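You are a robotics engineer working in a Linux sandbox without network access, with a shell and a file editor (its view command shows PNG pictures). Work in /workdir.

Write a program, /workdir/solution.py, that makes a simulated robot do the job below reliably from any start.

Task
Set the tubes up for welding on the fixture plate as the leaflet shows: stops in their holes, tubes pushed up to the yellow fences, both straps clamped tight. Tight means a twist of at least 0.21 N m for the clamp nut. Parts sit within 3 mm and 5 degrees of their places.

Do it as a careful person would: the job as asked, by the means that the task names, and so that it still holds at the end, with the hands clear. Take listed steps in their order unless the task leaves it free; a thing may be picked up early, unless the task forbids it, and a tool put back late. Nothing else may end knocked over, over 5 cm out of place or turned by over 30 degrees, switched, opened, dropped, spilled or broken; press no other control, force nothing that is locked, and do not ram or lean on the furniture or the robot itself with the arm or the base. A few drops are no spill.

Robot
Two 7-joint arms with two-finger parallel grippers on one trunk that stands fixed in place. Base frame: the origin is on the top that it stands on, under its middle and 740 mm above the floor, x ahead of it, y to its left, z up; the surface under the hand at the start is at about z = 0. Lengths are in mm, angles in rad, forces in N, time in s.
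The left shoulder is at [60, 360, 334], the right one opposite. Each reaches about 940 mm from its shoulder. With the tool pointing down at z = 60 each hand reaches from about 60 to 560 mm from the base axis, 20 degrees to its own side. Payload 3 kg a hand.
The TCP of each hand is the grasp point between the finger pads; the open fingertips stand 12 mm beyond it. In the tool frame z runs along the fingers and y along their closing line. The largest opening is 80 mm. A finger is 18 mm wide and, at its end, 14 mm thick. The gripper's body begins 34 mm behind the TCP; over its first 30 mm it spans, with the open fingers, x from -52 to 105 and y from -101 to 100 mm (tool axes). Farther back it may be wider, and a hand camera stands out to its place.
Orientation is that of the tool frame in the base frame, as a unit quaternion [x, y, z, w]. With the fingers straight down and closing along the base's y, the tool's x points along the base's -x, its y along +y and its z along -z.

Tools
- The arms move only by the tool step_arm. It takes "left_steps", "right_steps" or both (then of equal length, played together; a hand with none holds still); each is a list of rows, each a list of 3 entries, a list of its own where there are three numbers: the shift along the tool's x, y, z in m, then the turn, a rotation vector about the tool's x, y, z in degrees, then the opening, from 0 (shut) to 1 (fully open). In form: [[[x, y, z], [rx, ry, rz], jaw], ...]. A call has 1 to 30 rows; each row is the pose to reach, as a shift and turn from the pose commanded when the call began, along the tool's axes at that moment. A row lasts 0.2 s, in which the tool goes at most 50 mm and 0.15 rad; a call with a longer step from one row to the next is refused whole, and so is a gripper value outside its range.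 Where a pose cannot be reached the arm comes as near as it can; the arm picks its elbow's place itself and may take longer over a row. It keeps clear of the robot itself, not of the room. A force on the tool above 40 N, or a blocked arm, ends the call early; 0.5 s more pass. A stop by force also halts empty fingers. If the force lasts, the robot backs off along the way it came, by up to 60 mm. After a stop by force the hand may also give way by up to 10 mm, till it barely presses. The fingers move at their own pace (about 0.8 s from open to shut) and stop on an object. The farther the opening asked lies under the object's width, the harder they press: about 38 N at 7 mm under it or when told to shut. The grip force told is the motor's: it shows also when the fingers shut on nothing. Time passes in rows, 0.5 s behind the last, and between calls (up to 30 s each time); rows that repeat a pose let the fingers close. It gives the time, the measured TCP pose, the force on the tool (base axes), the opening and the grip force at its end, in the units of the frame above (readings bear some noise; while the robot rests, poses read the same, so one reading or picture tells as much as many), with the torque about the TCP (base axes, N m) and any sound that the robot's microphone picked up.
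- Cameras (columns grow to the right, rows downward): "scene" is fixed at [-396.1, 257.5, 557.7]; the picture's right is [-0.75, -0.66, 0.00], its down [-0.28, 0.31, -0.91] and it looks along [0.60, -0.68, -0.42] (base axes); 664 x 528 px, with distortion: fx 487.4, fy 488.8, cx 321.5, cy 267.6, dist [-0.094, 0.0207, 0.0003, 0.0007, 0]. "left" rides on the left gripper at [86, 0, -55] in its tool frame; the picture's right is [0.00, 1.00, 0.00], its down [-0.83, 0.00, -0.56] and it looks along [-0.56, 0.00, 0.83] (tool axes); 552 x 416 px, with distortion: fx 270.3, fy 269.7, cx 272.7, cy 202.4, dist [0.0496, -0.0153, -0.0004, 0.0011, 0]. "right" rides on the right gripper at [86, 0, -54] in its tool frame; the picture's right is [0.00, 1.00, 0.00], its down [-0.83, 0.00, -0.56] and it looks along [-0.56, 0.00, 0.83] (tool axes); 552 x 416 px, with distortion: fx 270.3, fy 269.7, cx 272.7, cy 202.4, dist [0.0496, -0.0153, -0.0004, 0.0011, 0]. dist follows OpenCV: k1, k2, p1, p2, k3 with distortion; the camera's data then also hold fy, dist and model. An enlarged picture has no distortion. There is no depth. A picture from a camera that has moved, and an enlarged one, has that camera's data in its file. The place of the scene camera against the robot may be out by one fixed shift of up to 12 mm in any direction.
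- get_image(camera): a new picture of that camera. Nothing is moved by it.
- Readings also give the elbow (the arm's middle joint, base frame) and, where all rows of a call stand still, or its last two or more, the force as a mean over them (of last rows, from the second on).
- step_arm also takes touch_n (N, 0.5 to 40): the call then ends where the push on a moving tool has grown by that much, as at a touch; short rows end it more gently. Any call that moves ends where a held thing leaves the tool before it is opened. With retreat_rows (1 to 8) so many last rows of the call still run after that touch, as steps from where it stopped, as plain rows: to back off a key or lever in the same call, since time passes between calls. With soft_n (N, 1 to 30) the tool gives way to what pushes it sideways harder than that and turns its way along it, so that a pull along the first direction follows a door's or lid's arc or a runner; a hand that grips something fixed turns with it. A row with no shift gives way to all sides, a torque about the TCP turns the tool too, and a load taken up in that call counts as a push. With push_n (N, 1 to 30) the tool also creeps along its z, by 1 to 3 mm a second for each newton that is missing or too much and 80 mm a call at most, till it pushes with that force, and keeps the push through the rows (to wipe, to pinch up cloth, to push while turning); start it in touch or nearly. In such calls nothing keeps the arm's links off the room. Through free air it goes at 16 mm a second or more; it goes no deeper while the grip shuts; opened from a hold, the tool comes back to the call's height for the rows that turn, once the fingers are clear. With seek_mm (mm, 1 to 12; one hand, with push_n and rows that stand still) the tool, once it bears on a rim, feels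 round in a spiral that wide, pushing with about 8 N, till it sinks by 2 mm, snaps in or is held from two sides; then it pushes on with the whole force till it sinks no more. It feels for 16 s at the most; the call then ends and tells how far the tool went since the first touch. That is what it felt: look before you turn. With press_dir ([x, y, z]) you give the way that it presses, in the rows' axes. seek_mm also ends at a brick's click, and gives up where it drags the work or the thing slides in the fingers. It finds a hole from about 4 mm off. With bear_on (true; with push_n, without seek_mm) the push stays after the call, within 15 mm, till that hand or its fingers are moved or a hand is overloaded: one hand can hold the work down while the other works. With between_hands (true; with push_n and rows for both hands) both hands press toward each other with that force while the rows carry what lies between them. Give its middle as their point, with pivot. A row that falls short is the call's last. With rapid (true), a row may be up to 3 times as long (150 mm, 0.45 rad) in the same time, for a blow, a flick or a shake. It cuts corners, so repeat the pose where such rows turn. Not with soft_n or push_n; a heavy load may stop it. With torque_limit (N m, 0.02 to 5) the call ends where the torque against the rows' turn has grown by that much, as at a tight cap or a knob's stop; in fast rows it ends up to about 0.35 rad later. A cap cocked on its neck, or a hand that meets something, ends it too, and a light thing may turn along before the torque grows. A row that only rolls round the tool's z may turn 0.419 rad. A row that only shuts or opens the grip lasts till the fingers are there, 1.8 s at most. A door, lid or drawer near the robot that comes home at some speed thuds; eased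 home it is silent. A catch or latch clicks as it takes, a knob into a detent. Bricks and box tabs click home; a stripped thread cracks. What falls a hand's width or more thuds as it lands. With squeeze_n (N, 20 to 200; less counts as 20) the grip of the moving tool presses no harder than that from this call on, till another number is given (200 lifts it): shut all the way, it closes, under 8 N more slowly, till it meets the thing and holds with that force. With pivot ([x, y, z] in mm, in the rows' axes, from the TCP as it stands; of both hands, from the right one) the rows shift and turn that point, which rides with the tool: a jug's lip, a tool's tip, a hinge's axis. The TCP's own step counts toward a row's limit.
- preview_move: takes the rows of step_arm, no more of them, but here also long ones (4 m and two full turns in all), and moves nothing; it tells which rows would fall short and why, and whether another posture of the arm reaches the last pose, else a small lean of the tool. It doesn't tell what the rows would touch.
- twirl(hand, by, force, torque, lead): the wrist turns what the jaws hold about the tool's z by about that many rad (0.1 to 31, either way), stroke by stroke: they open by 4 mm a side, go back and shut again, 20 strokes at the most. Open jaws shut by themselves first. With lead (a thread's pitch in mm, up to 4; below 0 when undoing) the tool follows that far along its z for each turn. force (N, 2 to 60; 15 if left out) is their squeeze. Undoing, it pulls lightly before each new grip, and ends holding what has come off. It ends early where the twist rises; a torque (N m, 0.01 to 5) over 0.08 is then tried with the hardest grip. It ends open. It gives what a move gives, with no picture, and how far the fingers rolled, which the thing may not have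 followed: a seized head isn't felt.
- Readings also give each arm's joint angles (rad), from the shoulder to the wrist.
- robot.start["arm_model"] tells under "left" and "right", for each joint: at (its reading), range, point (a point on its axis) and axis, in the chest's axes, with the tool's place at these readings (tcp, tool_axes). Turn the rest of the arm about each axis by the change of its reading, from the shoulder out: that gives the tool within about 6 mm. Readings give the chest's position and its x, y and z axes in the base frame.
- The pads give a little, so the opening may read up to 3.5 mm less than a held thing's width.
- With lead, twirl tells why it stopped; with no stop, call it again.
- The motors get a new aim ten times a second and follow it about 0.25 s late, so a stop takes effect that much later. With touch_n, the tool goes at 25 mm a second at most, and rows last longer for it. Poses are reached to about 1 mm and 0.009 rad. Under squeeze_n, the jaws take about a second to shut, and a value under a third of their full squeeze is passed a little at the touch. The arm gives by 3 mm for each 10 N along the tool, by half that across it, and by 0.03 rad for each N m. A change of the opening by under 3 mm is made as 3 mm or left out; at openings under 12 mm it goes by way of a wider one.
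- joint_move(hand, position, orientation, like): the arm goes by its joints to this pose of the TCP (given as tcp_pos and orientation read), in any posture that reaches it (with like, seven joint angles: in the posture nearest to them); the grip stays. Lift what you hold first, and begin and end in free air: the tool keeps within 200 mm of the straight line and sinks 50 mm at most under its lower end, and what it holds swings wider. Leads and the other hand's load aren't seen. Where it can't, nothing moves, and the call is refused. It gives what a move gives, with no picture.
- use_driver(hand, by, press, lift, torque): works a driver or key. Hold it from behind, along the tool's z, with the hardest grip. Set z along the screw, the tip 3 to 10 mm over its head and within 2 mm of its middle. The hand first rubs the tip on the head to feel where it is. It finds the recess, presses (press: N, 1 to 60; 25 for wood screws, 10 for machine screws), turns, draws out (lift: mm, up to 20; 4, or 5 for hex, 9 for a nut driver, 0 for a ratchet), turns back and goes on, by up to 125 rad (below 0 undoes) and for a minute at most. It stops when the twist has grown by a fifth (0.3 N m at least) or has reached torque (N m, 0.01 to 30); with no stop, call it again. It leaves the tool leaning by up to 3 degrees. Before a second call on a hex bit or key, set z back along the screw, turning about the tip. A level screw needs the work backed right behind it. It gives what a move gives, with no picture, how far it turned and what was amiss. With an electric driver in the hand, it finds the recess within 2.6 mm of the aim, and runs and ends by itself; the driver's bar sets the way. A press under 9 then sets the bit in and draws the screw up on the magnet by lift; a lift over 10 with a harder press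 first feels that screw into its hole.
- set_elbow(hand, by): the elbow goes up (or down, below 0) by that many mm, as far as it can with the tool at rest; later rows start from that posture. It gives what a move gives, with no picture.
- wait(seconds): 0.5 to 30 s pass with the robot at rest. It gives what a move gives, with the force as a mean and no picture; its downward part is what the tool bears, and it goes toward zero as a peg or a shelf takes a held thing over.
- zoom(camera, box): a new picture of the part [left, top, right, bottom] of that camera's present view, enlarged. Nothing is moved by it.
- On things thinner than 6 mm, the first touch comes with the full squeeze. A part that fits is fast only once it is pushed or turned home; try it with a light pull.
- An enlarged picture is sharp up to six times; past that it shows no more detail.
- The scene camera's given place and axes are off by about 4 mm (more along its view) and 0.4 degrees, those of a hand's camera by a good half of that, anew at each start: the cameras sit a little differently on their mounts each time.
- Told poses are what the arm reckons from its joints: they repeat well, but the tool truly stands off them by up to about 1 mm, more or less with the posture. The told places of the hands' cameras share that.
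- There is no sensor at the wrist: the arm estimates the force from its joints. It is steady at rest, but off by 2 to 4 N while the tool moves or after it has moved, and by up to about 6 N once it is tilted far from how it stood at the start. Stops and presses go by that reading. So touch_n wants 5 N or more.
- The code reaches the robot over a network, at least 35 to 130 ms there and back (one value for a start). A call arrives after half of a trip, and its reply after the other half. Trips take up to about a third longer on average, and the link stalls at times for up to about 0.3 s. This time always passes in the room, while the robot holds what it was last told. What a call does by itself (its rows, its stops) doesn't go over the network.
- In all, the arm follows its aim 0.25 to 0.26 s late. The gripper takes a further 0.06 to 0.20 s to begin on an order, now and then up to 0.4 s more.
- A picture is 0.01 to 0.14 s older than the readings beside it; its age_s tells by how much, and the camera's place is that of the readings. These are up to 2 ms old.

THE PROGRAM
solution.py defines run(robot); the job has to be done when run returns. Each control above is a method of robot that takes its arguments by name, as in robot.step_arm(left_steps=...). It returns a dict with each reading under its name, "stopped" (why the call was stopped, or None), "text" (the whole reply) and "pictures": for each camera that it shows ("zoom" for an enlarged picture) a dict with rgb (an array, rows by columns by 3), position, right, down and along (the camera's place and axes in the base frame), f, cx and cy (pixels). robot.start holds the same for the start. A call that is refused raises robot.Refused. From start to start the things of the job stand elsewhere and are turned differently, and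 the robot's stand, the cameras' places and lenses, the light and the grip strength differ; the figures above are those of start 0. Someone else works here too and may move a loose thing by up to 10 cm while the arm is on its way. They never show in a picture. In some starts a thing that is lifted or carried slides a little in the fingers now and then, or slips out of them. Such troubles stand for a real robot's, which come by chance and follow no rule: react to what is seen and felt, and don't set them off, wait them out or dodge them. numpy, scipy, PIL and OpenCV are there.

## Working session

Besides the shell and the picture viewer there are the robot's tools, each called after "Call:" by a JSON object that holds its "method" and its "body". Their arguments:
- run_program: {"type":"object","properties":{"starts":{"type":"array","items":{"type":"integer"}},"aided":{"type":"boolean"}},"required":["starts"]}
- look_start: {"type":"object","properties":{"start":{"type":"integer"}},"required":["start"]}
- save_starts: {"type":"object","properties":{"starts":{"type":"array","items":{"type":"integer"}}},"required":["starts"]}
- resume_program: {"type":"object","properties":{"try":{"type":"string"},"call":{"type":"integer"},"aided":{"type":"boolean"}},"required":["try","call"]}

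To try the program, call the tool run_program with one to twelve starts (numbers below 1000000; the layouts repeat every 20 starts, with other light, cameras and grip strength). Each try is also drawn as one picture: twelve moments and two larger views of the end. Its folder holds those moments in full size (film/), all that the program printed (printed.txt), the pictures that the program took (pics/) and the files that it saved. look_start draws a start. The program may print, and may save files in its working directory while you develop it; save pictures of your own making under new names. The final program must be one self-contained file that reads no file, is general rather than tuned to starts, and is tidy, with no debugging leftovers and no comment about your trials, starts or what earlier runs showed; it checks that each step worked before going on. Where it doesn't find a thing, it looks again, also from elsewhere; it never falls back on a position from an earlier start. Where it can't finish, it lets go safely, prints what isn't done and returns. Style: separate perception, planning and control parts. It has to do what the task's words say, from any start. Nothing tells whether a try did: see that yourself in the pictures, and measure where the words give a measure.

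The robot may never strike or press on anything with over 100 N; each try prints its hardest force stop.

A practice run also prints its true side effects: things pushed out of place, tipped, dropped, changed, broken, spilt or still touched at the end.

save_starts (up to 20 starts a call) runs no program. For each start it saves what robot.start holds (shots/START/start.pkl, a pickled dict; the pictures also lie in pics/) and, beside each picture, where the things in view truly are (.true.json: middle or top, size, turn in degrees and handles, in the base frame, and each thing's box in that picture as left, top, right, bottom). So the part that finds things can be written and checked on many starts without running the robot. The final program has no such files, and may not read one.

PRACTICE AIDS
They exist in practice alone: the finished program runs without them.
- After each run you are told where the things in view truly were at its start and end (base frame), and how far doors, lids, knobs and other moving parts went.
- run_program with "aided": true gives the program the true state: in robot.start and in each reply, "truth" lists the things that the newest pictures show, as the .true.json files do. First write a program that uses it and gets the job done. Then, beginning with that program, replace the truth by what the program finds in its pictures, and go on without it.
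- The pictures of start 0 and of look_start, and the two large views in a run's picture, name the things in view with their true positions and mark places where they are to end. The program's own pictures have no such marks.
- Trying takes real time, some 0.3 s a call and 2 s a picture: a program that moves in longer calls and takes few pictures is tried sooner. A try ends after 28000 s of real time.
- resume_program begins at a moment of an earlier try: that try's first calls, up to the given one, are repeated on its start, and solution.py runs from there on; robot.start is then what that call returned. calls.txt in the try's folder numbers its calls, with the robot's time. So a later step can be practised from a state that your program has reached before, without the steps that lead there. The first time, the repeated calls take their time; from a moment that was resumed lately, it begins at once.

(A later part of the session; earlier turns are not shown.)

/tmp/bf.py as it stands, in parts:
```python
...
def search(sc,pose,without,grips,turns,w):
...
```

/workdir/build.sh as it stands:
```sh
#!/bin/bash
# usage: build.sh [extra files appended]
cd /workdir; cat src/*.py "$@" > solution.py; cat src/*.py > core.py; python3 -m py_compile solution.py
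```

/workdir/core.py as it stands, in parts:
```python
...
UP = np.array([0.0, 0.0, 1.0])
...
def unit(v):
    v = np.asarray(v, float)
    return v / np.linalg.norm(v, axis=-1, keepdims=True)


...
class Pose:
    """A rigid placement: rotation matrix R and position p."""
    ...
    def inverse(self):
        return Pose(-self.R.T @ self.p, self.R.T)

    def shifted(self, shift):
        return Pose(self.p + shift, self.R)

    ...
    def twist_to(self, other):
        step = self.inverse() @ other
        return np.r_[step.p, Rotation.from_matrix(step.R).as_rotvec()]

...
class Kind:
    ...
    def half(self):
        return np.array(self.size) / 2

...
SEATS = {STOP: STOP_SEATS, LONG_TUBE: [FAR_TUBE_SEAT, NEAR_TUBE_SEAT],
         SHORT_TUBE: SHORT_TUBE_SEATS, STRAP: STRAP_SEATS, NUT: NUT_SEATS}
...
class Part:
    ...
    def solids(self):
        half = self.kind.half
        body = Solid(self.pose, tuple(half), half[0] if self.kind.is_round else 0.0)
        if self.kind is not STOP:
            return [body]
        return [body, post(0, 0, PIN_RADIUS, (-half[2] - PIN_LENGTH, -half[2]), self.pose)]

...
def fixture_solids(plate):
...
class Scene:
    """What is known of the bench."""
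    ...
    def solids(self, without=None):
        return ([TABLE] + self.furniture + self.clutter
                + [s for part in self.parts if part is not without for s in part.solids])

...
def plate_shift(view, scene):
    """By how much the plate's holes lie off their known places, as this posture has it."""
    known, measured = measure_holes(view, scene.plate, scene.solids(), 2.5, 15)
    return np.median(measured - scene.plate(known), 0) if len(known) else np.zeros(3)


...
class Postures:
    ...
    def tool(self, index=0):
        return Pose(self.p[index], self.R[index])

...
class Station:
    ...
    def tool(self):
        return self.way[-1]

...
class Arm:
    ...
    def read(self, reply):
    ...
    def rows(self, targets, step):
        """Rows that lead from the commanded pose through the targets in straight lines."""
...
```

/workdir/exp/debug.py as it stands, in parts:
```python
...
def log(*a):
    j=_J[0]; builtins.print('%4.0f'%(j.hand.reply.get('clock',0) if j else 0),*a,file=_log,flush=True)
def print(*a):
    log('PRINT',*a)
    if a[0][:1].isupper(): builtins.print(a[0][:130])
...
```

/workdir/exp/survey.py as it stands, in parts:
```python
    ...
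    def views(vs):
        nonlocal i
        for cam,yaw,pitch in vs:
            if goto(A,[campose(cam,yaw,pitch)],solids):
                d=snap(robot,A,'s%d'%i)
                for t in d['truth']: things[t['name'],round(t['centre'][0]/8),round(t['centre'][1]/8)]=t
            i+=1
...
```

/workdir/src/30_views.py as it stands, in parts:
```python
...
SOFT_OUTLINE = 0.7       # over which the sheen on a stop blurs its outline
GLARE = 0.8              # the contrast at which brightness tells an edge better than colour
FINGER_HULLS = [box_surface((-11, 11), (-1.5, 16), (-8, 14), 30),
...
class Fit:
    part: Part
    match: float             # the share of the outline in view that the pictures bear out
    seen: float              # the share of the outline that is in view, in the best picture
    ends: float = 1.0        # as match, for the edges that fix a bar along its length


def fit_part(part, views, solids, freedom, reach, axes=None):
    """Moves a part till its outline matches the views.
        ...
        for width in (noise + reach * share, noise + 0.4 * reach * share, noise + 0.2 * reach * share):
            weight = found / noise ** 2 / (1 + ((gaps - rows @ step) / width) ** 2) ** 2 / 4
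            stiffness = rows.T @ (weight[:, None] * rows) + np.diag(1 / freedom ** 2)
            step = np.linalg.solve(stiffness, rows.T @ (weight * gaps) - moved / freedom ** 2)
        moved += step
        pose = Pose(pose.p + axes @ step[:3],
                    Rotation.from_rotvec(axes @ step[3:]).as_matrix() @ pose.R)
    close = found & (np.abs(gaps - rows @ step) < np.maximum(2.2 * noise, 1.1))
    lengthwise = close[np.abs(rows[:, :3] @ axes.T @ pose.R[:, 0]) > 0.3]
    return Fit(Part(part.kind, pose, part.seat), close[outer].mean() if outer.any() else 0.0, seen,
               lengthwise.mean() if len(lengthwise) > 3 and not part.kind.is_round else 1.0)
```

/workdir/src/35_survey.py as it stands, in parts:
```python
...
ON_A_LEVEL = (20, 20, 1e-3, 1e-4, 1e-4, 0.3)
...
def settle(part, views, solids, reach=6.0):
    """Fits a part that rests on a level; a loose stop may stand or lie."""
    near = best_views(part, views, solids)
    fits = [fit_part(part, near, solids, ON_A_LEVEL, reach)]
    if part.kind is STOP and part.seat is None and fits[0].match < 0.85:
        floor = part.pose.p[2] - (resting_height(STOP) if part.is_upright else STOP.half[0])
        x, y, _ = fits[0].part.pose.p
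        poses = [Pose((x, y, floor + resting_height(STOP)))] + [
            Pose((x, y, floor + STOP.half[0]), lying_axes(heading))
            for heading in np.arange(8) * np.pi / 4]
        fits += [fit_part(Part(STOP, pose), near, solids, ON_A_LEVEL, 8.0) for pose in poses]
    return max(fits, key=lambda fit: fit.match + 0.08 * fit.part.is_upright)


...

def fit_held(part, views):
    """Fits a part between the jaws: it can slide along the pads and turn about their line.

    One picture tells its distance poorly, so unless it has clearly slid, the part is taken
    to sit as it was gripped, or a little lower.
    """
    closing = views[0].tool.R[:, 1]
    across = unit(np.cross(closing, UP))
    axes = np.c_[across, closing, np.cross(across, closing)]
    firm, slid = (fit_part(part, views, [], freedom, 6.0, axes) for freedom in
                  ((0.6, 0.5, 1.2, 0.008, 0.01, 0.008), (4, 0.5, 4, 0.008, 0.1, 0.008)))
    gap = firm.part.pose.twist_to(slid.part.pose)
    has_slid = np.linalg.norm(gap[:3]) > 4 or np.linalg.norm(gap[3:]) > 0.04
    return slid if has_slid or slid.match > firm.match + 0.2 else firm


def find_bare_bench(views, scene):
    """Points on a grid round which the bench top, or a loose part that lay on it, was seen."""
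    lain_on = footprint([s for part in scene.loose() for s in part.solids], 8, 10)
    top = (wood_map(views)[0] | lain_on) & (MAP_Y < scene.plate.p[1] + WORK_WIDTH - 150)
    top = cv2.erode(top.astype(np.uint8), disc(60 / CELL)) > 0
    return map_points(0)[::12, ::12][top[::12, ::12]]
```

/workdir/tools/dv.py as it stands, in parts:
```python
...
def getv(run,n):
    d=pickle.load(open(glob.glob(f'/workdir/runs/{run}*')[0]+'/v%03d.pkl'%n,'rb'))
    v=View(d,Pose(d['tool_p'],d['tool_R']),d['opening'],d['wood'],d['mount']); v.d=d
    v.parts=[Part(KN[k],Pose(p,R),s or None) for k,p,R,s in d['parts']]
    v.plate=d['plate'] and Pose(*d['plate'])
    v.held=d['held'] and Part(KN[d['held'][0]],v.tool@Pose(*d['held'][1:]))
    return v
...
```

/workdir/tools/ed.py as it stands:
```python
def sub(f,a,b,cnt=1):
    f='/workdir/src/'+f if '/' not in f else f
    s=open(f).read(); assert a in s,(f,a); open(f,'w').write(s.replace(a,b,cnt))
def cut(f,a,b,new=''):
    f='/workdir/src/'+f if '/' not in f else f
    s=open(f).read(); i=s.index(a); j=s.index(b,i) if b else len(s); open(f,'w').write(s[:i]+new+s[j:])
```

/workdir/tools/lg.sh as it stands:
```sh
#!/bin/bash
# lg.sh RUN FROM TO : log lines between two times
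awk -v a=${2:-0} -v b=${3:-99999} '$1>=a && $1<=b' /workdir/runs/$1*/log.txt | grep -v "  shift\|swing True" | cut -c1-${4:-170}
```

```bash
cd /workdir; for s in 46 47 48 51 52 53; do awk -v s=$s '/pick the/{p=$0} /picked/{q=$1} /descend gap/{d=$1" "$4} /not in the fingers/{print s, $1, "picked@"q, "desc@"d, substr(p,1,95)}' runs/029_start$s/log.txt; done; sed -n 185,186p runs/029_start51/log.txt >/dev/null; tools/lg.sh 029_start51 560 1110 135 | grep -v "settle\|held\|picked"
```

```text
46 407 picked@380 desc@404 0.2  394 pick the long tube at (307, -92) cost 0.0 0.1 2.2 (307,-92,20.1 y174 p0) -> (369,-474,40.1
47 326 picked@300 desc@324 0.7  310 pick the stop at (405, -772) cost 3.3 1.4 0.3 (393,-769,19.1 y162 p50) -> (317,-621,44.0 y
47 410 picked@408 desc@405 0.0  396 pick the stop at (116, -720) cost 2.3 0.3 0.3 (125,-720,19.1 y0 p50) -> (317,-621,41.0 y10
47 1168 picked@908 desc@1165 0.3 1153 pick the nut at (475, -534) cost 0.0 0.3 1.0 (475,-534,14.2 y0 p0) -> (315,-514,78.9 y-149
48 194 picked@167 desc@192 0.8  181 pick the stop at (468, -653) cost 0.0 0.3 0.2 (468,-653,29.1 y15 p0) -> (315,-565,37.6 y29
48 848 picked@816 desc@845 0.1  836 pick the strap at (473, -713) cost 0.0 0.5 0.7 (473,-713,14.1 y3 p0) -> (316,-515,59.1 y17
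51 1200 picked@536 desc@1197 0.2 1188 pick the strap at (357, -193) cost 0.0 0.1 0.2 (357,-193,14.2 y0 p0) -> (316,-366,59.2 y0 
52 325 picked@292 desc@322 -0.4  310 pick the stop at (175, -726) cost 0.0 1.0 0.2 (175,-726,28.9 y-89 p0) -> (315,-465,37.4 y3
52 412 picked@410 desc@407 -0.6  377 pick the stop at (476, -748) cost 0.6 0.5 0.2 (476,-747,28.8 y-75 p-15) -> (314,-466,37.3 
52 1276 picked@1248 desc@1273 -0.3 1265 pick the short tube at (243, -129) cost 1.4 0.3 2.0 (221,-138,19.9 y22 p0) -> (339,-340,39
53 131 picked@107 desc@128 -0.3  117 pick the stop at (498, -561) cost 0.0 0.3 0.2 (498,-561,29.1 y0 p0) -> (315,-415,37.6 y30 
53 181 picked@179 desc@176 -0.1  153 pick the stop at (499, -560) cost 0.0 0.3 0.2 (499,-560,29.1 y0 p0) -> (315,-415,37.6 y30 
53 294 picked@290 desc@286 0.1  277 pick the stop at (408, -877) cost 1.3 0.8 0.1 (408,-875,28.7 y-90 p-32) -> (314,-566,37.2 
53 406 picked@398 desc@395 -0.5  384 pick the stop at (481, -449) cost 2.0 1.5 0.1 (481,-449,18.1 y4 p0) -> (116,-720,18.1 y180
53 1152 picked@934 desc@1149 0.4 1135 pick the nut at (476, -662) cost 0.0 0.4 1.0 (476,-662,14.1 y15 p0) -> (315,-515,78.8 y-29
53 1206 picked@1204 desc@1201 0.4 1172 pick the nut at (480, -665) cost 0.0 0.4 1.0 (480,-665,14.1 y135 p0) -> (315,-515,78.8 y-2
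 563   descend gap 0.4 off [ 0.26 -0.2 ] cmd [-0.16  0.2  -0.28] deg 0.49 F [-0.9 -0.7  1.2] 
 564   play True [ 338.8 -365.9   46.4] want [ 338.86 -365.47   46.22] F [-1.2 -1.   0.2] 
 572   inspect v52 short tube [-0.13 -0.2  -0.  ] deg 0.23
 575   inspect v53 long tube [-2.22 -1.08  0.  ] deg -0.09
 575 shove the long tube at (240, -466) [ 2.22 -0.01  0.  ] (204,-466,41.1 y-90 p15) cost 1.2
 587   descend gap -0.4 off [ 0.11 -0.13] cmd [-0.11  0.13 -0.56] deg 0.19 F [-1.  -1.3  1.2] 
 589   play False [ 213.3 -466.8   41.7] want [ 216.81 -466.3    41.14] F [-4.9 -2.1 -0.5] in row 5 : changed by as much as was asked
 596   inspect v54 long tube [-2.37 -1.15  0.  ] deg -0.05
 596 shove the long tube at (240, -466) [ 2.37 -0.    0.  ] (204,-466,41.1 y-90 p15) cost 1.2
 608   descend gap 0.4 off [-0.05  0.47] cmd [-0.25  0.33 -0.06] deg 0.33 F [-1.  -1.6  0.1] 
 609   play False [ 213.2 -466.8   41.8] want [ 216.81 -466.39   41.14] F [-3.8 -0.8 -0.4] in row 5 : changed by as much as was asked
 617   inspect v55 long tube [-2.31 -1.07  0.  ] deg -0.06
 617 shove the long tube at (240, -466) [ 2.31 -0.    0.  ] (204,-466,41.1 y-90 p15) cost 1.2
 628   descend gap -0.0 off [ 0.2  -0.32] cmd [-0.1   0.12 -0.16] deg 0.26 F [-0.3 -0.4 -0.1] 
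 630   play False [ 213.4 -466.8   41.8] want [ 216.81 -466.31   41.14] F [-2.4  0.3  0. ] in row 5 : changed by as much as was asked
 638   inspect v56 long tube [-2.32 -1.21  0.  ] deg -0.04
 638 shove the long tube at (240, -466) [ 2.32 -0.    0.  ] (204,-466,41.1 y-90 p15) cost 1.2
 649   descend gap -0.1 off [ 0.11 -0.26] cmd [-0.21  0.37 -0.46] deg 0.17 F [-1.5  0.1  1.3] 
 651   play False [ 213.3 -466.7   41.7] want [ 216.81 -466.45   41.14] F [-3.4 -1.  -0.6] in row 5 : changed by as much as was asked
 658   inspect v57 long tube [-2.29 -1.12  0.  ] deg -0.03
 658 shove the long tube at (240, -466) [ 2.29 -0.    0.  ] (204,-466,41.1 y-90 p15) cost 1.2
 670   descend gap 0.6 off [-0.23  0.05] cmd [-0.37  0.55 -0.06] deg 0.28 F [-0.2  0.2  0.4] 
 671   play False [ 213.3 -466.2   41.6] want [ 216.81 -466.37   41.14] F [-3.6 -1.4 -0.9] in row 5 : changed by as much as was asked
 679   inspect v58 long tube [-2.29 -1.03  0.  ] deg -0.07
 679 shove the long tube at (240, -466) [ 2.29 -0.    0.  ] (204,-466,41.1 y-90 p15) cost 1.2
 690   descend gap 0.1 off [-0.02 -0.26] cmd [0.02 0.56 0.14] deg 0.39 F [-1.4 -0.9  1.1] 
 692   play False [ 213.2 -465.5   41.5] want [ 216.81 -466.26   41.14] F [-4.3 -1.5 -0.9] in row 5 : changed by as much as was asked
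 694 PRINT Looking again: the long tube at (242, -466) does not go home.
 721   review v64 True lo(-0.3,-0.5,0.1) lo(-2.2,-1.3,0.0) sh(0.6,-0.1,0.1) sh(-1.3,-1.1,1.3) sh(0.8,0.3,0.2)
 721 stock v64 19s [0, 0, 0, 2, 2] plate [ 365.69 -365.87   20.22] clutter []
 739   inspect v65 long tube [-2.24 -1.01  0.  ] deg -0.10
 739 shove the long tube at (240, -466) [ 2.24 -0.01  0.  ] (204,-466,41.1 y-90 p15) cost 1.1
 750   descend gap 0.3 off [-0.27 -0.01] cmd [ 0.17 -0.1   0.04] deg 0.29 F [-0.8  0.   2. ] 
 752   play False [ 212.9 -466.2   42. ] want [ 216.81 -466.23   41.14] F [-3.1 -0.9  0.6] in row 5 : changed by as much as was asked
 760   inspect v66 long tube [-2.21 -0.89  0.  ] deg -0.09
 760 shove the long tube at (240, -466) [ 2.21 -0.01  0.  ] (204,-466,41.1 y-90 p15) cost 1.1
 771   descend gap 0.5 off [-0.1  -0.22] cmd [ 0.4  -0.28  0.34] deg 0.31 F [-1.5 -0.6  1. ] 
 773   play False [ 212.8 -465.9   41.8] want [ 216.81 -466.11   41.14] F [-4.  -2.1 -0.2] in row 5 : changed by as much as was asked
 781   inspect v67 long tube [-2.2  -1.07  0.  ] deg -0.07
 781 shove the long tube at (240, -466) [ 2.2 -0.   0. ] (204,-466,41.1 y-90 p15) cost 1.2
 792   descend gap 0.3 off [-0.01 -0.42] cmd [ 0.51 -0.48  0.14] deg 0.48 F [-0.6 -0.9  1.3] 
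 794   play False [ 212.7 -466.5   41.6] want [ 216.81 -466.31   41.14] F [-4.  -0.9 -0.6] in row 4 : changed by as much as was asked
 802   inspect v68 long tube [-2.24 -0.78  0.  ] deg -0.07
 802 shove the long tube at (240, -466) [ 2.24 -0.    0.  ] (204,-466,41.1 y-90 p15) cost 1.1
 814   descend gap 0.6 off [ 0.53 -0.51] cmd [ 0.47 -0.09  0.24] deg 0.13 F [-1.  -0.6  1.1] 
 815   play False [ 212.9 -466.    42. ] want [ 216.81 -466.02   41.14] F [-4.1 -1.4  0.5] in row 4 : changed by as much as was asked
 823   inspect v69 long tube [-2.19 -0.78  0.  ] deg -0.07
 838   review v72 True lo(-0.7,-0.1,0.1) lo(-2.3,-0.5,0.1) sh(0.0,-0.1,0.0) sh(-2.8,-2.6,3.5) sh(-0.3,0.9,0.2)
 838 PRINT Planning anew: the short tube at (314, -443) is 3.8 mm and 3.5 degrees off.
 842   inspect v73 long tube [-0.66 -0.29  0.  ] deg 0.21
 844   inspect v74 long tube [-2.28 -0.75  0.  ] deg -0.06
 844 shove the long tube at (240, -466) [ 2.28 -0.    0.  ] (204,-466,41.1 y-90 p15) cost 1.1
 855   descend gap 0.3 off [-0.23 -0.34] cmd [-0.57 -0.07  0.34] deg 0.30 F [-0.9 -1.9  0. ] 
 857   play False [ 213.4 -465.3   41.8] want [ 216.81 -465.99   41.14] F [-3.4 -2.2  0.6] in row 5 : changed by as much as was asked
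 865   inspect v75 long tube [-2.18 -0.77  0.  ] deg 0.01
 865 shove the long tube at (240, -466) [ 2.18 -0.    0.  ] (204,-466,41.1 y-90 p15) cost 1.1
 876   descend gap -0.4 off [-0.63 -0.17] cmd [-0.27 -0.23 -0.06] deg 0.20 F [0.  0.3 0.4] 
 878   play False [ 213.4 -466.    41.7] want [ 216.81 -466.03   41.14] F [-2.5 -1.5  0.2] in row 5 : changed by as much as was asked
 885   inspect v76 long tube [-2.13 -0.8   0.  ] deg 0.03
 885 shove the long tube at (240, -466) [ 2.13 -0.    0.  ] (204,-466,41.1 y-90 p15) cost 1.2
 897   descend gap -1.0 off [-0.38 -0.63] cmd [-0.22 -0.07 -0.36] deg 0.20 F [0.3 0.1 1.2] 
 899   play False [ 213.3 -466.3   41.8] want [ 216.81 -466.07   41.14] F [-2.9 -2.  -0.7] in row 5 : changed by as much as was asked
 906   inspect v77 long tube [-2.19 -0.79  0.  ] deg 0.05
 906 shove the long tube at (240, -466) [2.19 0.   0.  ] (204,-466,41.1 y-89 p15) cost 1.2
 918   descend gap -0.4 off [-0.33 -0.43] cmd [-0.37 -0.07 -0.06] deg 0.05 F [-0.4 -0.3  0.1] 
 919   play False [ 213.3 -465.7   41.5] want [ 216.81 -466.07   41.14] F [-3.4 -1.9  1.3] in row 5 : changed by as much as was asked
 927   inspect v78 long tube [-2.07 -0.76  0.  ] deg 0.05
 941   review v81 True lo(-0.8,-0.1,0.0) lo(-2.6,-0.4,0.1) sh(-0.3,-0.1,0.1) sh(-2.8,-2.3,3.5) sh(-0.8,0.7,0.2)
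 941 PRINT Planning anew: the long tube at (239, -466) is 2.7 mm and 0.1 degrees off.
 946   inspect v82 long tube [-0.78 -0.35  0.  ] deg 0.22
 946 shove the long tube at (390, -466) [0.78 0.   0.  ] (360,-491,39.2 y0 p0) cost 0.8
 956   descend gap -0.1 off [ 0.29 -0.51] cmd [ 0.02 -0.29  0.22] deg 0.39 F [-0.2 -0.2  0.9] 
 958   play True [ 368.6 -490.6   38.8] want [ 370.89 -490.55   39.22] F [-7.6 -0.2  0.8] 
 966   inspect v83 long tube [-1.16 -0.34  0.  ] deg 0.48
 966 shove the long tube at (390, -466) [1.16 0.01 0.  ] (360,-491,39.2 y0 p0) cost 0.8
 976   descend gap -0.3 off [-0.14 -0.19] cmd [-0.06 -0.21 -0.08] deg 0.19 F [-0.1 -1.5  0.9] 
 978   play True [ 368.8 -490.8   38.9] want [ 371.01 -490.62   39.22] F [-7.8 -2.7 -0.6] 
 986   inspect v84 long tube [-0.39 -0.26  0.  ] deg -0.31
 988   inspect v85 long tube [-2.28 -0.73  0.  ] deg -0.04
 988 shove the long tube at (240, -466) [ 2.28 -0.    0.  ] (204,-466,41.1 y-90 p15) cost 1.1
 999   descend gap 0.4 off [0.27 0.15] cmd [-0.07 -0.15  0.14] deg 0.11 F [-1.  -0.5  1.2] 
1001   play False [ 213.3 -466.    41.7] want [ 216.81 -465.97   41.14] F [-3.2 -0.8  0.1] in row 5 : changed by as much as was asked
1008   inspect v86 long tube [-2.36 -0.71  0.  ] deg -0.00
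1008 shove the long tube at (240, -466) [ 2.36 -0.    0.  ] (204,-466,41.1 y-90 p15) cost 1.1
1020   descend gap 0.1 off [-0.65 -0.04] cmd [-0.45 -0.06 -0.06] deg 0.22 F [-0.6 -1.   1.9] 
1022   play False [ 213.4 -465.8   41.9] want [ 216.81 -465.97   41.14] F [-3.2 -1.3  1.6] in row 5 : changed by as much as was asked
1029   inspect v87 long tube [-2.28 -0.68  0.  ] deg -0.03
1029 shove the long tube at (240, -466) [ 2.28 -0.    0.  ] (204,-466,41.1 y-90 p15) cost 1.1
1040   descend gap 0.5 off [-1.04  0.42] cmd [-0.46  0.08  0.14] deg 0.10 F [-0.4 -1.4  0. ] 
1042   play False [ 213.1 -465.6   41.7] want [ 216.81 -465.93   41.14] F [-3.1 -0.8  1.1] in row 5 : changed by as much as was asked
1050   inspect v88 long tube [-2.27 -0.69  0.  ] deg -0.05
1050 shove the long tube at (240, -466) [ 2.27 -0.    0.  ] (204,-466,41.1 y-90 p15) cost 1.1
1061   descend gap 0.2 off [ 0.26 -0.19] cmd [-0.16 -0.01 -0.06] deg 0.17 F [-1.3 -1.3  1.2] 
1063   play False [ 213.  -465.9   41.8] want [ 216.81 -465.93   41.14] F [-3.6 -1.   0.2] in row 5 : changed by as much as was asked
1071   inspect v89 long tube [-2.43 -0.63  0.  ] deg -0.05
1071 shove the long tube at (240, -466) [ 2.43 -0.    0.  ] (204,-466,41.1 y-90 p15) cost 1.1
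1083   descend gap 0.6 off [ 0.42 -0.25] cmd [-0.02 -0.45  0.34] deg 0.06 F [-0.7 -1.5  1.2] 
1084   play False [ 213.  -465.5   41.9] want [ 216.81 -465.87   41.14] F [-4.1 -1.5  0.9] in row 5 : changed by as much as was asked
1092   inspect v90 long tube [-2.48 -0.61  0.  ] deg -0.01
1092 shove the long tube at (240, -466) [ 2.48 -0.    0.  ] (204,-466,41.1 y-90 p15) cost 1.1
1104   descend gap 0.4 off [-0.43 -0.34] cmd [-0.47 -0.26  0.24] deg 0.16 F [-0.3 -0.7  0.7] 
1105   play False [ 213.3 -466.    41.6] want [ 216.81 -465.87   41.14] F [-1.6 -1.7 -0.3] in row 5 : changed by as much as was asked
1108 PRINT Looking again: the long tube at (242, -466) does not go home.
```

```bash
cd /workdir; export OMP_NUM_THREADS=1; tools/lg.sh 029_start51 395 562 150; python3 tools/dv.py 029_start51 71 53
```

```text
 398   held v36 m 0.92 s 0.51 d [ 0.31 -0.05  0.13] deg [-0.   -0.36  0.01] sd [0.52 0.75]
 403   descend gap 0.2 off [-0.18 -0.13] cmd [-0.22 -0.17 -0.03] deg 0.38 F [ 0.6 -0.2 -0.1] 
 406 == put_in short tube [-49.  -75.   12.5] ck10
 406 pick the short tube at (456, -244) cost 1.4 0.2 2.0 (480,-247,20.2 y170 p0) -> (292,-441,40.2 y0 p0) open 41.0 41.0
 412   settle v37 short tube m 0.74 s 1.00 d [-1.06 -0.93 -0.  ] at [ 454.98 -244.49   12.72] sd [0.39 0.24]
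 417   descend gap -0.1 off [ 0.05 -0.12] cmd [-0.05  0.22 -0.28] deg 0.40 F [-0.8 -0.8  2.1] 
 420   picked w 25.2 F [-1.6  0.  -2.5]
 429   held v38 m 0.93 s 0.32 d [ 0.22 -0.05  0.25] deg [-0.01 -0.25 -0.03] sd [0.54 0.71]
 434   play False [ 291.2 -441.1   61.7] want [ 291.82 -440.7    40.5 ] F [-0.5  0.2 -1. ] in row 6 : changed by as much as was asked
 436   play False [ 291.4 -440.7   47. ] want [ 291.82 -440.7    40.5 ] F [-3.7 -0.4  4.9] in row 9 : changed by as much as was asked
 436   descend gap 6.5 off [-0.41  0.05] cmd [-0.41  0.05  6.55] deg 0.19 F [-3.7 -0.4  4.9] in row 9 : changed by as much as was asked
 439 == put_in short tube [ -49.  -225.    12.5] ck11
 439 freeing the strap at (426, -758) Transfer the strap at (426, -758) 0s
 439 freeing the short tube at (429, -837) Transfer the strap at (426, -758) 3s
 439 pick the strap at (426, -758) cost 0.0 0.5 0.1 (426,-758,14.2 y0 p0) -> (356,-192,14.2 y0 p0) open 38.0 38.0
 448   settle v39 strap m 1.00 s 0.90 d [-1.33  1.02 -0.  ] at [ 424.73 -756.96    6.22] sd [0.46 0.17]
 452   descend gap 0.2 off [ 0.27 -0.54] cmd [ 0.13 -0.26  0.12] deg 0.32 F [-0.7  0.3  0.5] 
 455   picked w 21.6 F [-0.8 -1.3 -1.9]
 459   held v40 m 1.00 s 0.51 d [0.05 0.07 2.06] deg [-0.01 -0.09  0.02] sd [0.54 0.45]
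 464   descend gap 0.3 off [ 0.06 -0.13] cmd [0.04 0.13 0.26] deg 0.19 F [-0.9 -0.7 -0.7] 
 467 freeing the short tube at (428, -837) Stroke the short tube at (428, -837) 3s
 467 drag the short tube at (428, -837) [21.38 45.2  -0.  ] (428,-836,39.1 y-115 p-15) cost 1.3
 475   settle v41 short tube m 1.00 s 1.00 d [0.71 0.3  0.  ] at [ 428.87 -836.35   12.72] sd [0.4  0.33]
 480   descend gap 0.6 off [ 0.21 -0.65] cmd [ 0.19 -0.55 -0.36] deg 0.42 F [-0.1 -0.6  3.1] 
 482   bear True {} [ 430.  -836.9   39.8] F [-2.16  0.94 10.98] 
 485   bear True {} [ 449.7 -789.6   16.4] F [-0.3 -0.7  1.1] 
 487   settle v42 short tube m 0.33 s 1.00 d [-6.39 -9.28  0.  ] at [ 443.58 -800.31   12.72] sd [1.29 0.76]
 487 PRINT Looking again: the short tube at (450, -791) is no longer there.
 507   review v48 True lo(-0.2,-0.6,0.2) lo(-2.2,-1.4,0.1) sh(0.3,-0.9,0.2) sh(-1.8,0.2,0.1)
 507 stock v48 29s [0, 0, 1, 2, 2] plate [ 365.69 -365.87   20.22] clutter []
 507 == put_in short tube [ -49.  -225.    12.5] ck12
 507 pick the short tube at (436, -821) cost 6.7 2.7 0.2 (402,-805,23.1 y154 p30) -> (353,-591,43.1 y0 p30) open 41.0 41.0
 527   settle v49 short tube m 0.98 s 1.00 d [-2.03 -0.2   0.  ] at [ 433.73 -821.57   12.72] sd [0.33 0.25]
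 532   descend gap -0.6 off [ 0.5  -0.69] cmd [-0.4  -0.61 -0.29] deg 0.13 F [ 0.5 -1.2  2.2] 
 536   picked w 25.1 F [ 1.5 -0.5 -1.6]
 540   held v50 m 0.97 s 0.69 d [ 0.02 -0.61 -0.35] deg [ 0.03 -0.13 -0.24] sd [0.52 0.67]
 546   descend gap 0.4 off [ 0.54 -0.07] cmd [ 0.06  0.17 -0.2 ] deg 0.15 F [-0.9  1.8  2.2] 
 552   inspect v51 short tube [-0.34 -1.13 -0.  ] deg 0.46
 552 shove the short tube at (316, -341) [-0.01  1.13 -0.  ] (339,-377,46.2 y-179 p0) cost 1.5
```

View /workdir/v/t.png

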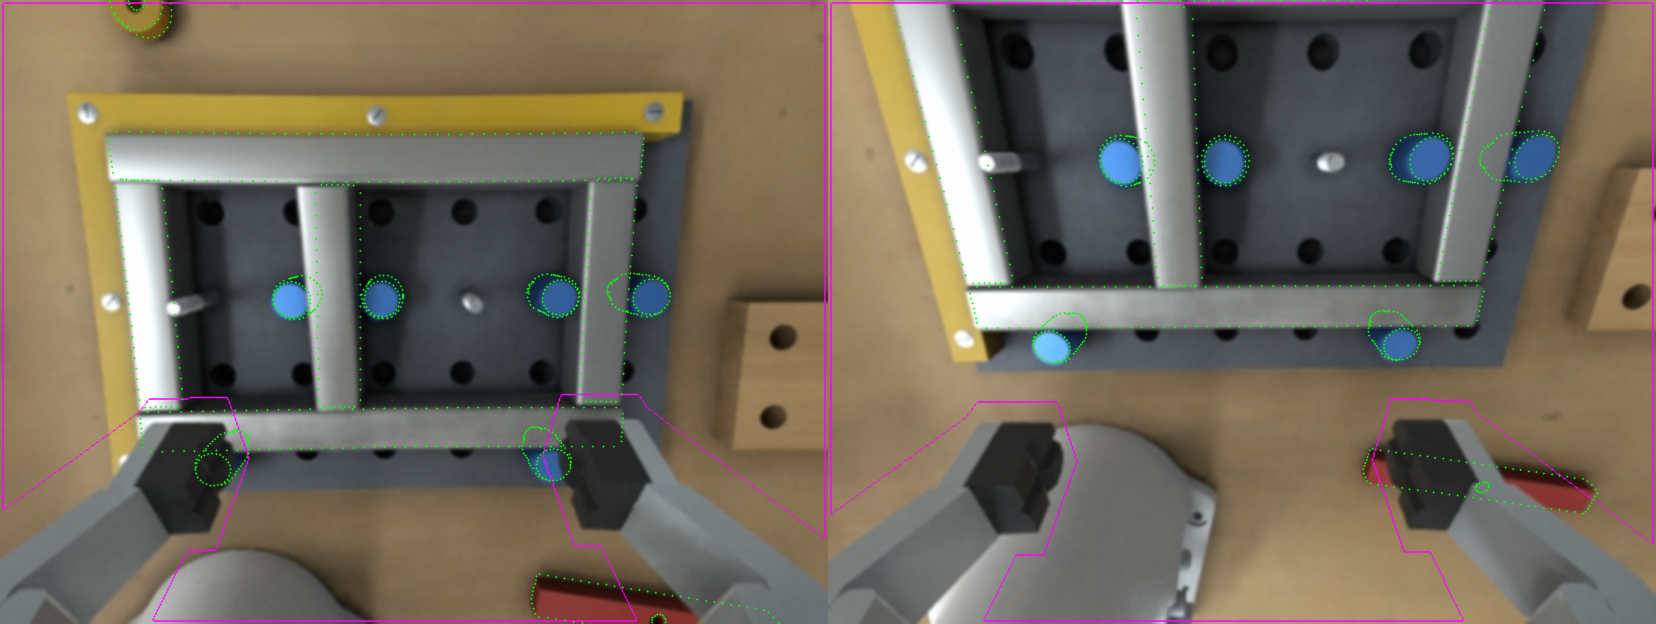

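```bash
cd /workdir
cat > /tmp/n7.py <<'E'
import re,glob
for f in sorted(glob.glob('/workdir/runs/02[89]_*/log.txt')):
    L=open(f).read().split('\n'); o=[]; dr=[]
    for i,l in enumerate(L):
        if 'pick the short' in l and re.search(r'-> \(\d+,-\d+,(39|4\d)',l):
            blk=[]
            for m in L[i+1:]:
                if '== ' in m or 'pick the' in m or 'review' in m or 'inspect' in m: break
                blk.append(m)
            k=[j for j,m in enumerate(blk) if 'held v' in m]
            if k: o.append('/'.join([('F%.0f'%(float(re.search(r'\[ *\S+ +\S+ +(\S+?) *\]',m)[1])-float(re.search(r'want \[ *\S+ +\S+ +(\S+?) *\]',m)[1])) if 'play False' in m else 'g'+re.search(r'gap (\S+)',m)[1]) for m in blk[k[0]:] if 'play False' in m or 'descend' in m]))
        if ' drag the' in l:
            s=[m for m in L[i+1:i+9] if 'settle' in m]; b=[m for m in L[i+1:i+9] if 'bear' in m]
            if len(s)>1: dr.append(re.search(r'drag the (\w+).*\) (\[.*?\])',l).expand(r'\1\2')+re.search(r' (y-?\d+ p-?\d+)',l)[1]+' '+re.search(r'm \S+',s[1])[0]+re.search(r'd (\[.*?\])',s[1])[1]+' z'+re.search(r'\[ *\S+ +\S+ +(\S+?) *\]',b[-1])[1])
    print(f.split('/')[-2][-2:],' '.join(o)); [print('     ',re.sub(r'\s+',' ',d)) for d in dr]
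E
python3 /tmp/n7.py
```

```text
40 
49 g0.9 g-0.4
41 
42 g0.1 g0.4
      strap[ 0.14 100. 0. ]y-90 p-30 m 1.00[ 1.63 -2.15 -0. ] z27.
44 g0.7 g2.2 F3/g3.2 F2/g2.5 F1/g1.0 g-0.1 F2/g2.2 F7/F6/g5.9
      short[ 8.82 119.68 0. ]y-4 p0 m 0.63[-0.04 0. 0. ] z37.8
45 g-0.3 g-0.2
      short[16.21 78.34 -0. ]y-101 p-15 m 1.00[-2.96 -6.65 0. ] z39.6
46 g0.3 g1.3
      strap[ 6.93 36.34 0. ]y-70 p0 m 1.00[-0.41 -1.08 -0. ] z23.9
47 g-0.2 g0.4
      short[ 0.16 50. -0. ]y-90 p0 m 1.00[ 0.47 -1.07 0. ] z38.1
48 g0.9 g0.1
      short[ 3.04 36.87 -0. ]y-94 p0 m 0.98[ 0.47 -4.53 0. ] z38.
50 
51 F21/F6/g6.5 g0.4
      short[21.38 45.2 -0. ]y-115 p-15 m 0.33[-6.39 -9.28 0. ] z16.4
52 g0.8 g0.5
      short[ 0.53 24.99 -0. ]y-91 p0 m 1.00[-0.06 -1.59 0. ] z37.6
53 g0.2 g0.0
      short[-0.72 36.99 -0. ]y-88 p0 m 1.00[ 0.36 -1.94 0. ] z38.4
54 g0.1 F9/g0.9
      short[10.71 64.11 -0. ]y-99 p-15 m 1.00[-2.56 -8.67 -0. ] z38.3
```

```bash
cd /workdir; export OMP_NUM_THREADS=1; cat > /tmp/e1.py <<'E'
exec(open('tools/ed.py').read())
sub('src/30_views.py','''    ends: float = 1.0        # as match, for the edges that fix a bar along its length
''','''    ends: float = UNSEEN_ENDS    # as match, for the edges that fix a bar along its length
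''')
sub('src/30_views.py','''GLARE = 0.8 ''','''UNSEEN_ENDS = 0.6        # what the ends of a bar count for where they are not in view
GLARE = 0.8 ''')
cut('src/30_views.py','''    lengthwise = close[np''',None,'''    fit = Fit(Part(part.kind, pose, part.seat), close[outer].mean() if outer.any() else 0.0, seen)
    lengthwise = close[np.abs(rows[:, :3] @ axes.T @ pose.R[:, 0]) > 0.3]
    if len(lengthwise) > 3 and part.seat is None and not part.kind.is_round:
        fit.ends = lengthwise.mean()
        fit.match = min(fit.match, 0.3 + fit.ends)
    return fit


def fit_lengthwise(part, *arguments):
    """As fit_part; a bar whose sides are found, but not its ends, is tried further along."""
    fit = fit_part(part, *arguments)
    if fit.ends < 0.55 and fit.match >= 0.3 + fit.ends:
        for along in (10, -10, 20, -20, 31, -31, 42, -42):
            other = fit_part(Part(part.kind, fit.part.pose @ Pose((along, 0, 0))), *arguments)
            if other.ends > 0.7 and other.match > fit.match + 0.1:
                return other
    return fit
''')
sub('src/35_survey.py','''    fits = [fit_part(part, near, solids, ON_A_LEVEL, reach)]''','''    fits = [fit_lengthwise(part, near, solids, ON_A_LEVEL, reach)]''')
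cut('src/35_survey.py','def fit_held','def find_bare_bench','''def fit_held(part, views):
    """Fits a part between the jaws, where it may have sunk, and a bar may have sagged.

    One picture tells its distance poorly, so unless it has clearly slid, the part is taken
    to sit as it was gripped.
    """
    closing = views[0].tool.R[:, 1]
    across = unit(np.cross(closing, UP))
    axes = np.c_[across, closing, np.cross(across, closing)]
    firm = fit_lengthwise(part, views, [], (0.6, 0.5, 1.2, 0.008, 0.01, 0.008), 6.0, axes)
    freedom = (0.6, 0.5, 4, 0.008, 0.01 if part.kind.is_round else 0.1, 0.008)
    slid = max((fit_part(Part(part.kind, part.pose.shifted(-drop * UP)), views, [], freedom, 6.0, axes)
                for drop in (0, 8)), key=lambda fit: fit.match)
    has_sagged = np.linalg.norm(firm.part.pose.twist_to(slid.part.pose)[3:]) > 0.05
    return slid if slid.match > firm.match + (0.0 if has_sagged else 0.2) else firm


''')
E
python3 /tmp/e1.py; cat tools/ed.py; ./build.sh exp/debug.py; cat > /tmp/n8.py <<'E'
import sys,re; sys.path.insert(0,'/workdir/tools')
from dv import *
np.set_printoptions(precision=1,suppress=True)
n=0
for f in sorted(glob.glob('/workdir/runs/02[89]_*/log.txt')):
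    r=f.split('/')[-2]
    for l in open(f):
        if 'held v' in l:
            n+=1; k=int(re.search(r'v(\d+)',l)[1]); v=getv(r,k); ft=fit_held(v.held,[v]); d=ft.part.pose.p-v.held.pose.p
            dg=np.degrees(Rotation.from_matrix(ft.part.pose.R@v.held.pose.R.T).as_rotvec()@v.tool.R[:,1])
            if ft.match<0.62 or np.linalg.norm(d)>2.5 or abs(dg)>1.2: print(r[-2:],k,v.held.kind.name,'m %.2f e %.2f'%(ft.match,ft.ends),'h %.1f z %.1f deg %.1f'%(np.hypot(*d[:2]),d[2],dg))
print(n)
E
python3 /tmp/n8.py
```

```text
def sub(f,a,b,cnt=1):
    f='/workdir/src/'+f if '/' not in f else f
    s=open(f).read(); assert a in s,(f,a); open(f,'w').write(s.replace(a,b,cnt))
def cut(f,a,b,new=''):
    f='/workdir/src/'+f if '/' not in f else f
    s=open(f).read(); i=s.index(a); j=s.index(b,i) if b else len(s); open(f,'w').write(s[:i]+new+s[j:])
44 69 short tube m 0.07 e 1.00 h 0.2 z -1.1 deg -0.3
44 70 short tube m 0.92 e 0.80 h 0.0 z 3.1 deg 0.3
44 122 short tube m 0.70 e 1.00 h 0.0 z 1.3 deg -2.3
44 173 short tube m 0.05 e 1.00 h 0.0 z -9.8 deg -3.7
44 174 short tube m 0.04 e 0.29 h 0.0 z -9.8 deg -3.7
44 195 short tube m 1.00 e 1.00 h 10.2 z 1.0 deg 0.3
44 222 short tube m 0.83 e 1.00 h 0.1 z 4.6 deg 2.8
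46 16 stop m 0.83 e 0.60 h 0.5 z -12.9 deg 0.0
46 17 stop m 0.84 e 0.60 h 0.4 z -13.1 deg 0.0
46 34 stop m 0.97 e 0.60 h 0.2 z 3.5 deg 0.0
47 76 short tube m 1.00 e 1.00 h 0.1 z -4.7 deg 7.7
51 31 long tube m 0.94 e 0.60 h 0.2 z -3.7 deg 3.0
51 112 strap m 0.59 e 0.29 h 0.2 z 0.1 deg 0.0
52 25 stop m 0.46 e 0.60 h 0.1 z -0.4 deg -0.1
52 56 stop m 1.00 e 0.60 h 0.0 z 3.2 deg 0.1
52 153 nut m 1.00 e 0.60 h 0.5 z -2.9 deg 0.0
53 82 strap m 1.00 e 1.00 h 0.5 z -4.5 deg 0.3
241
```

```bash
cd /workdir; export OMP_NUM_THREADS=1; grep -A3 "held v31" runs/029_start51/log.txt | cut -c1-150; cat > /tmp/n9.py <<'E'
import sys,re; sys.path.insert(0,'/workdir/tools')
from dv import *
np.set_printoptions(precision=1,suppress=True)
import collections; st=collections.defaultdict(list)
for f in sorted(glob.glob('/workdir/runs/02[89]_*/log.txt')):
    run=f.split('/')[-2]; L=open(f).read().split('\n')
    for i,l in enumerate(L):
        m=re.search(r'review v(\d+)',l)
        if not m or 'stock' in L[i+1]: continue
        n=int(m[1]); views=[getv(run,j) for j in range(n-2,n+1)]; v=views[-1]
        sc=Scene(v.plate,fixture_solids(v.plate),[],v.parts)
        for w in views: w.camera=w.camera.shifted(-plate_shift(w,sc))
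        for p in sc.parts:
            if p.seat is None: continue
            seat=min(SEATS[p.kind],key=lambda s:np.linalg.norm((v.plate@s).p-p.pose.p)); p.seat=seat
            fr=(20,20,4,1e-4,1e-4 if p.kind.is_round else 0.08,0.3)
            ft=fit_part(p,views,sc.solids(p),fr,6.0,p.pose.R)
            ends=(v.plate@seat).inverse()(ft.part.pose(np.outer((1,-1),(0 if p.kind.is_round else p.kind.half[0],0,0))))[:,2]
            off=(v.plate@seat).inverse()(ft.part.pose.p)
            st[p.kind.name].append((*ends,ft.match,*off[:2]))
            if np.abs(ends).max()>2.2 or ft.match<0.6: print(run[-2:],n,p.kind.name,seat.p,'ends z',ends,'m %.2f s %.2f'%(ft.match,ft.seen),off[:2])
for k,a in st.items(): a=np.array(a); print(k,len(a),'z pct',np.percentile(a[:,:2],(2,50,98)),'match',np.percentile(a[:,2],(2,50)).round(2).tolist(),'along',np.percentile(a[:,3],(2,50,98)),'across',np.percentile(a[:,4],(2,50,98)))
E
python3 /tmp/n9.py
```

```text
 318   held v31 m 0.67 s 0.29 d [-0.   -0.15 -0.04] deg [-0.02 -0.07 -0.1 ] sd [0.6  0.73]
 318   shift [-0.91  1.06]
 322   descend gap 0.2 off [ 0.06 -0.57] cmd [ 0.04 -0.43 -0.24] deg 0.12 F [-0.8 -0.9 -0.1] 
 332   shift [-0.15  0.33]
49 47 short tube [-49.   25.5  12.5] ends z [1.6 4.1] m 0.85 s 1.00 [-0.  -0.9]
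42 79 short tube [-49.   25.5  12.5] ends z [2.6 0.6] m 0.74 s 1.00 [-0.2  0.4]
42 88 strap [ -50. -150.   31.] ends z [3.1 1.2] m 0.95 s 1.00 [0.2 0.4]
44 49 long tube [ 25.5 -99.5  12.5] ends z [2.2 0.4] m 1.00 s 1.00 [-1.1  0.7]
44 49 short tube [ -49.  -225.    12.5] ends z [13.7 -4.6] m 0.71 s 0.72 [23.7  1.1]
44 89 long tube [ 25.5 -99.5  12.5] ends z [2.9 0.3] m 1.00 s 1.00 [-0.6  1. ]
44 89 short tube [-49.   25.5  12.5] ends z [2.8 1.1] m 0.87 s 1.00 [ 0.2 -0.6]
44 89 short tube [ -49.  -225.    12.5] ends z [-0.2 -0. ] m 0.46 s 1.00 [-0.2  0.6]
44 127 short tube [ -49.  -225.    12.5] ends z [-2.7  3. ] m 0.52 s 0.87 [-1.   0.4]
44 200 short tube [ -49.  -225.    12.5] ends z [-1.6 -0.9] m 0.54 s 0.87 [ 0.2 -1.1]
44 227 short tube [ -49.  -225.    12.5] ends z [-1.5 -0.4] m 0.54 s 0.87 [ 0.  -0.3]
45 52 short tube [-49.   25.5  12.5] ends z [2.4 2.6] m 0.82 s 1.00 [-0.6 -0.3]
45 59 strap [ -50. -150.   31.] ends z [2.5 1.3] m 0.98 s 1.00 [-0.4  0.4]
46 72 short tube [-49.   25.5  12.5] ends z [0.7 4.4] m 0.84 s 1.00 [ 0.2 -0.3]
47 82 short tube [-49.   25.5  12.5] ends z [0.  4.6] m 0.98 s 1.00 [-0.  -0.5]
47 89 strap [ -50. -150.   31.] ends z [2.2 1.1] m 0.95 s 1.00 [-0.2  1.1]
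48 74 short tube [-49.   25.5  12.5] ends z [-0.4  2.7] m 0.84 s 1.00 [ 0.2 -0.2]
51 72 short tube [-49.   25.5  12.5] ends z [0.6 4.5] m 0.97 s 1.00 [-0.1 -0.7]
51 72 short tube [-49.  -75.   12.5] ends z [14.7  3.3] m 0.81 s 1.00 [-0.4 -0. ]
51 81 short tube [-49.   25.5  12.5] ends z [0.4 3.7] m 0.90 s 1.00 [-0.1 -0.4]
51 81 short tube [-49.  -75.   12.5] ends z [3.5 3.3] m 0.69 s 1.00 [-2.  -1.1]
51 101 short tube [-49.   25.5  12.5] ends z [-0.1  3.7] m 0.93 s 1.00 [0.  0.1]
52 141 stop [-150.  -200.    11.5] ends z [3.7 3.7] m 0.91 s 0.88 [-3.5 -3.4]
52 141 short tube [-49.   25.5  12.5] ends z [2.5 2.1] m 0.79 s 1.00 [-0.6  0.1]
52 148 stop [-150.  -200.    11.5] ends z [4. 4.] m 0.96 s 0.88 [-3.3 -3.4]
52 164 stop [-150.  -200.    11.5] ends z [3.9 3.9] m 0.93 s 0.88 [-3.4 -3.4]
53 80 short tube [-49.   25.5  12.5] ends z [ 3.4 -1.3] m 0.84 s 1.00 [-0.3 -0.3]
54 55 short tube [-49.   25.5  12.5] ends z [ 2.8 -1.4] m 0.86 s 1.00 [-0.5 -0.7]
54 62 stop [-150.     0.    11.5] ends z [-3.7 -3.7] m 0.65 s 0.65 [-1.2 -0. ]
stop 210 z pct [-0.8 -0.1  1. ] match [0.64, 0.94] along [-0.5 -0.2  0.5] across [-0.4  0.1  0.7]
long tube 70 z pct [-1.6  0.4  2.2] match [0.83, 0.94] along [-1.2 -0.7 -0.1] across [-0.1  0.3  1.7]
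short tube 105 z pct [-1.8 -0.3  4.4] match [0.54, 0.92] along [-1.  -0.1  0.3] across [-1.3 -0.1  1.1]
strap 36 z pct [-0.7  0.7  2.4] match [0.82, 0.93] along [-1.4 -0.4  0.4] across [-1.3  0.   1.3]
nut 18 z pct [0.2 0.9 1.6] match [0.69, 0.97] along [-0.1  0.   0.2] across [-0.6 -0.1  0.1]
```

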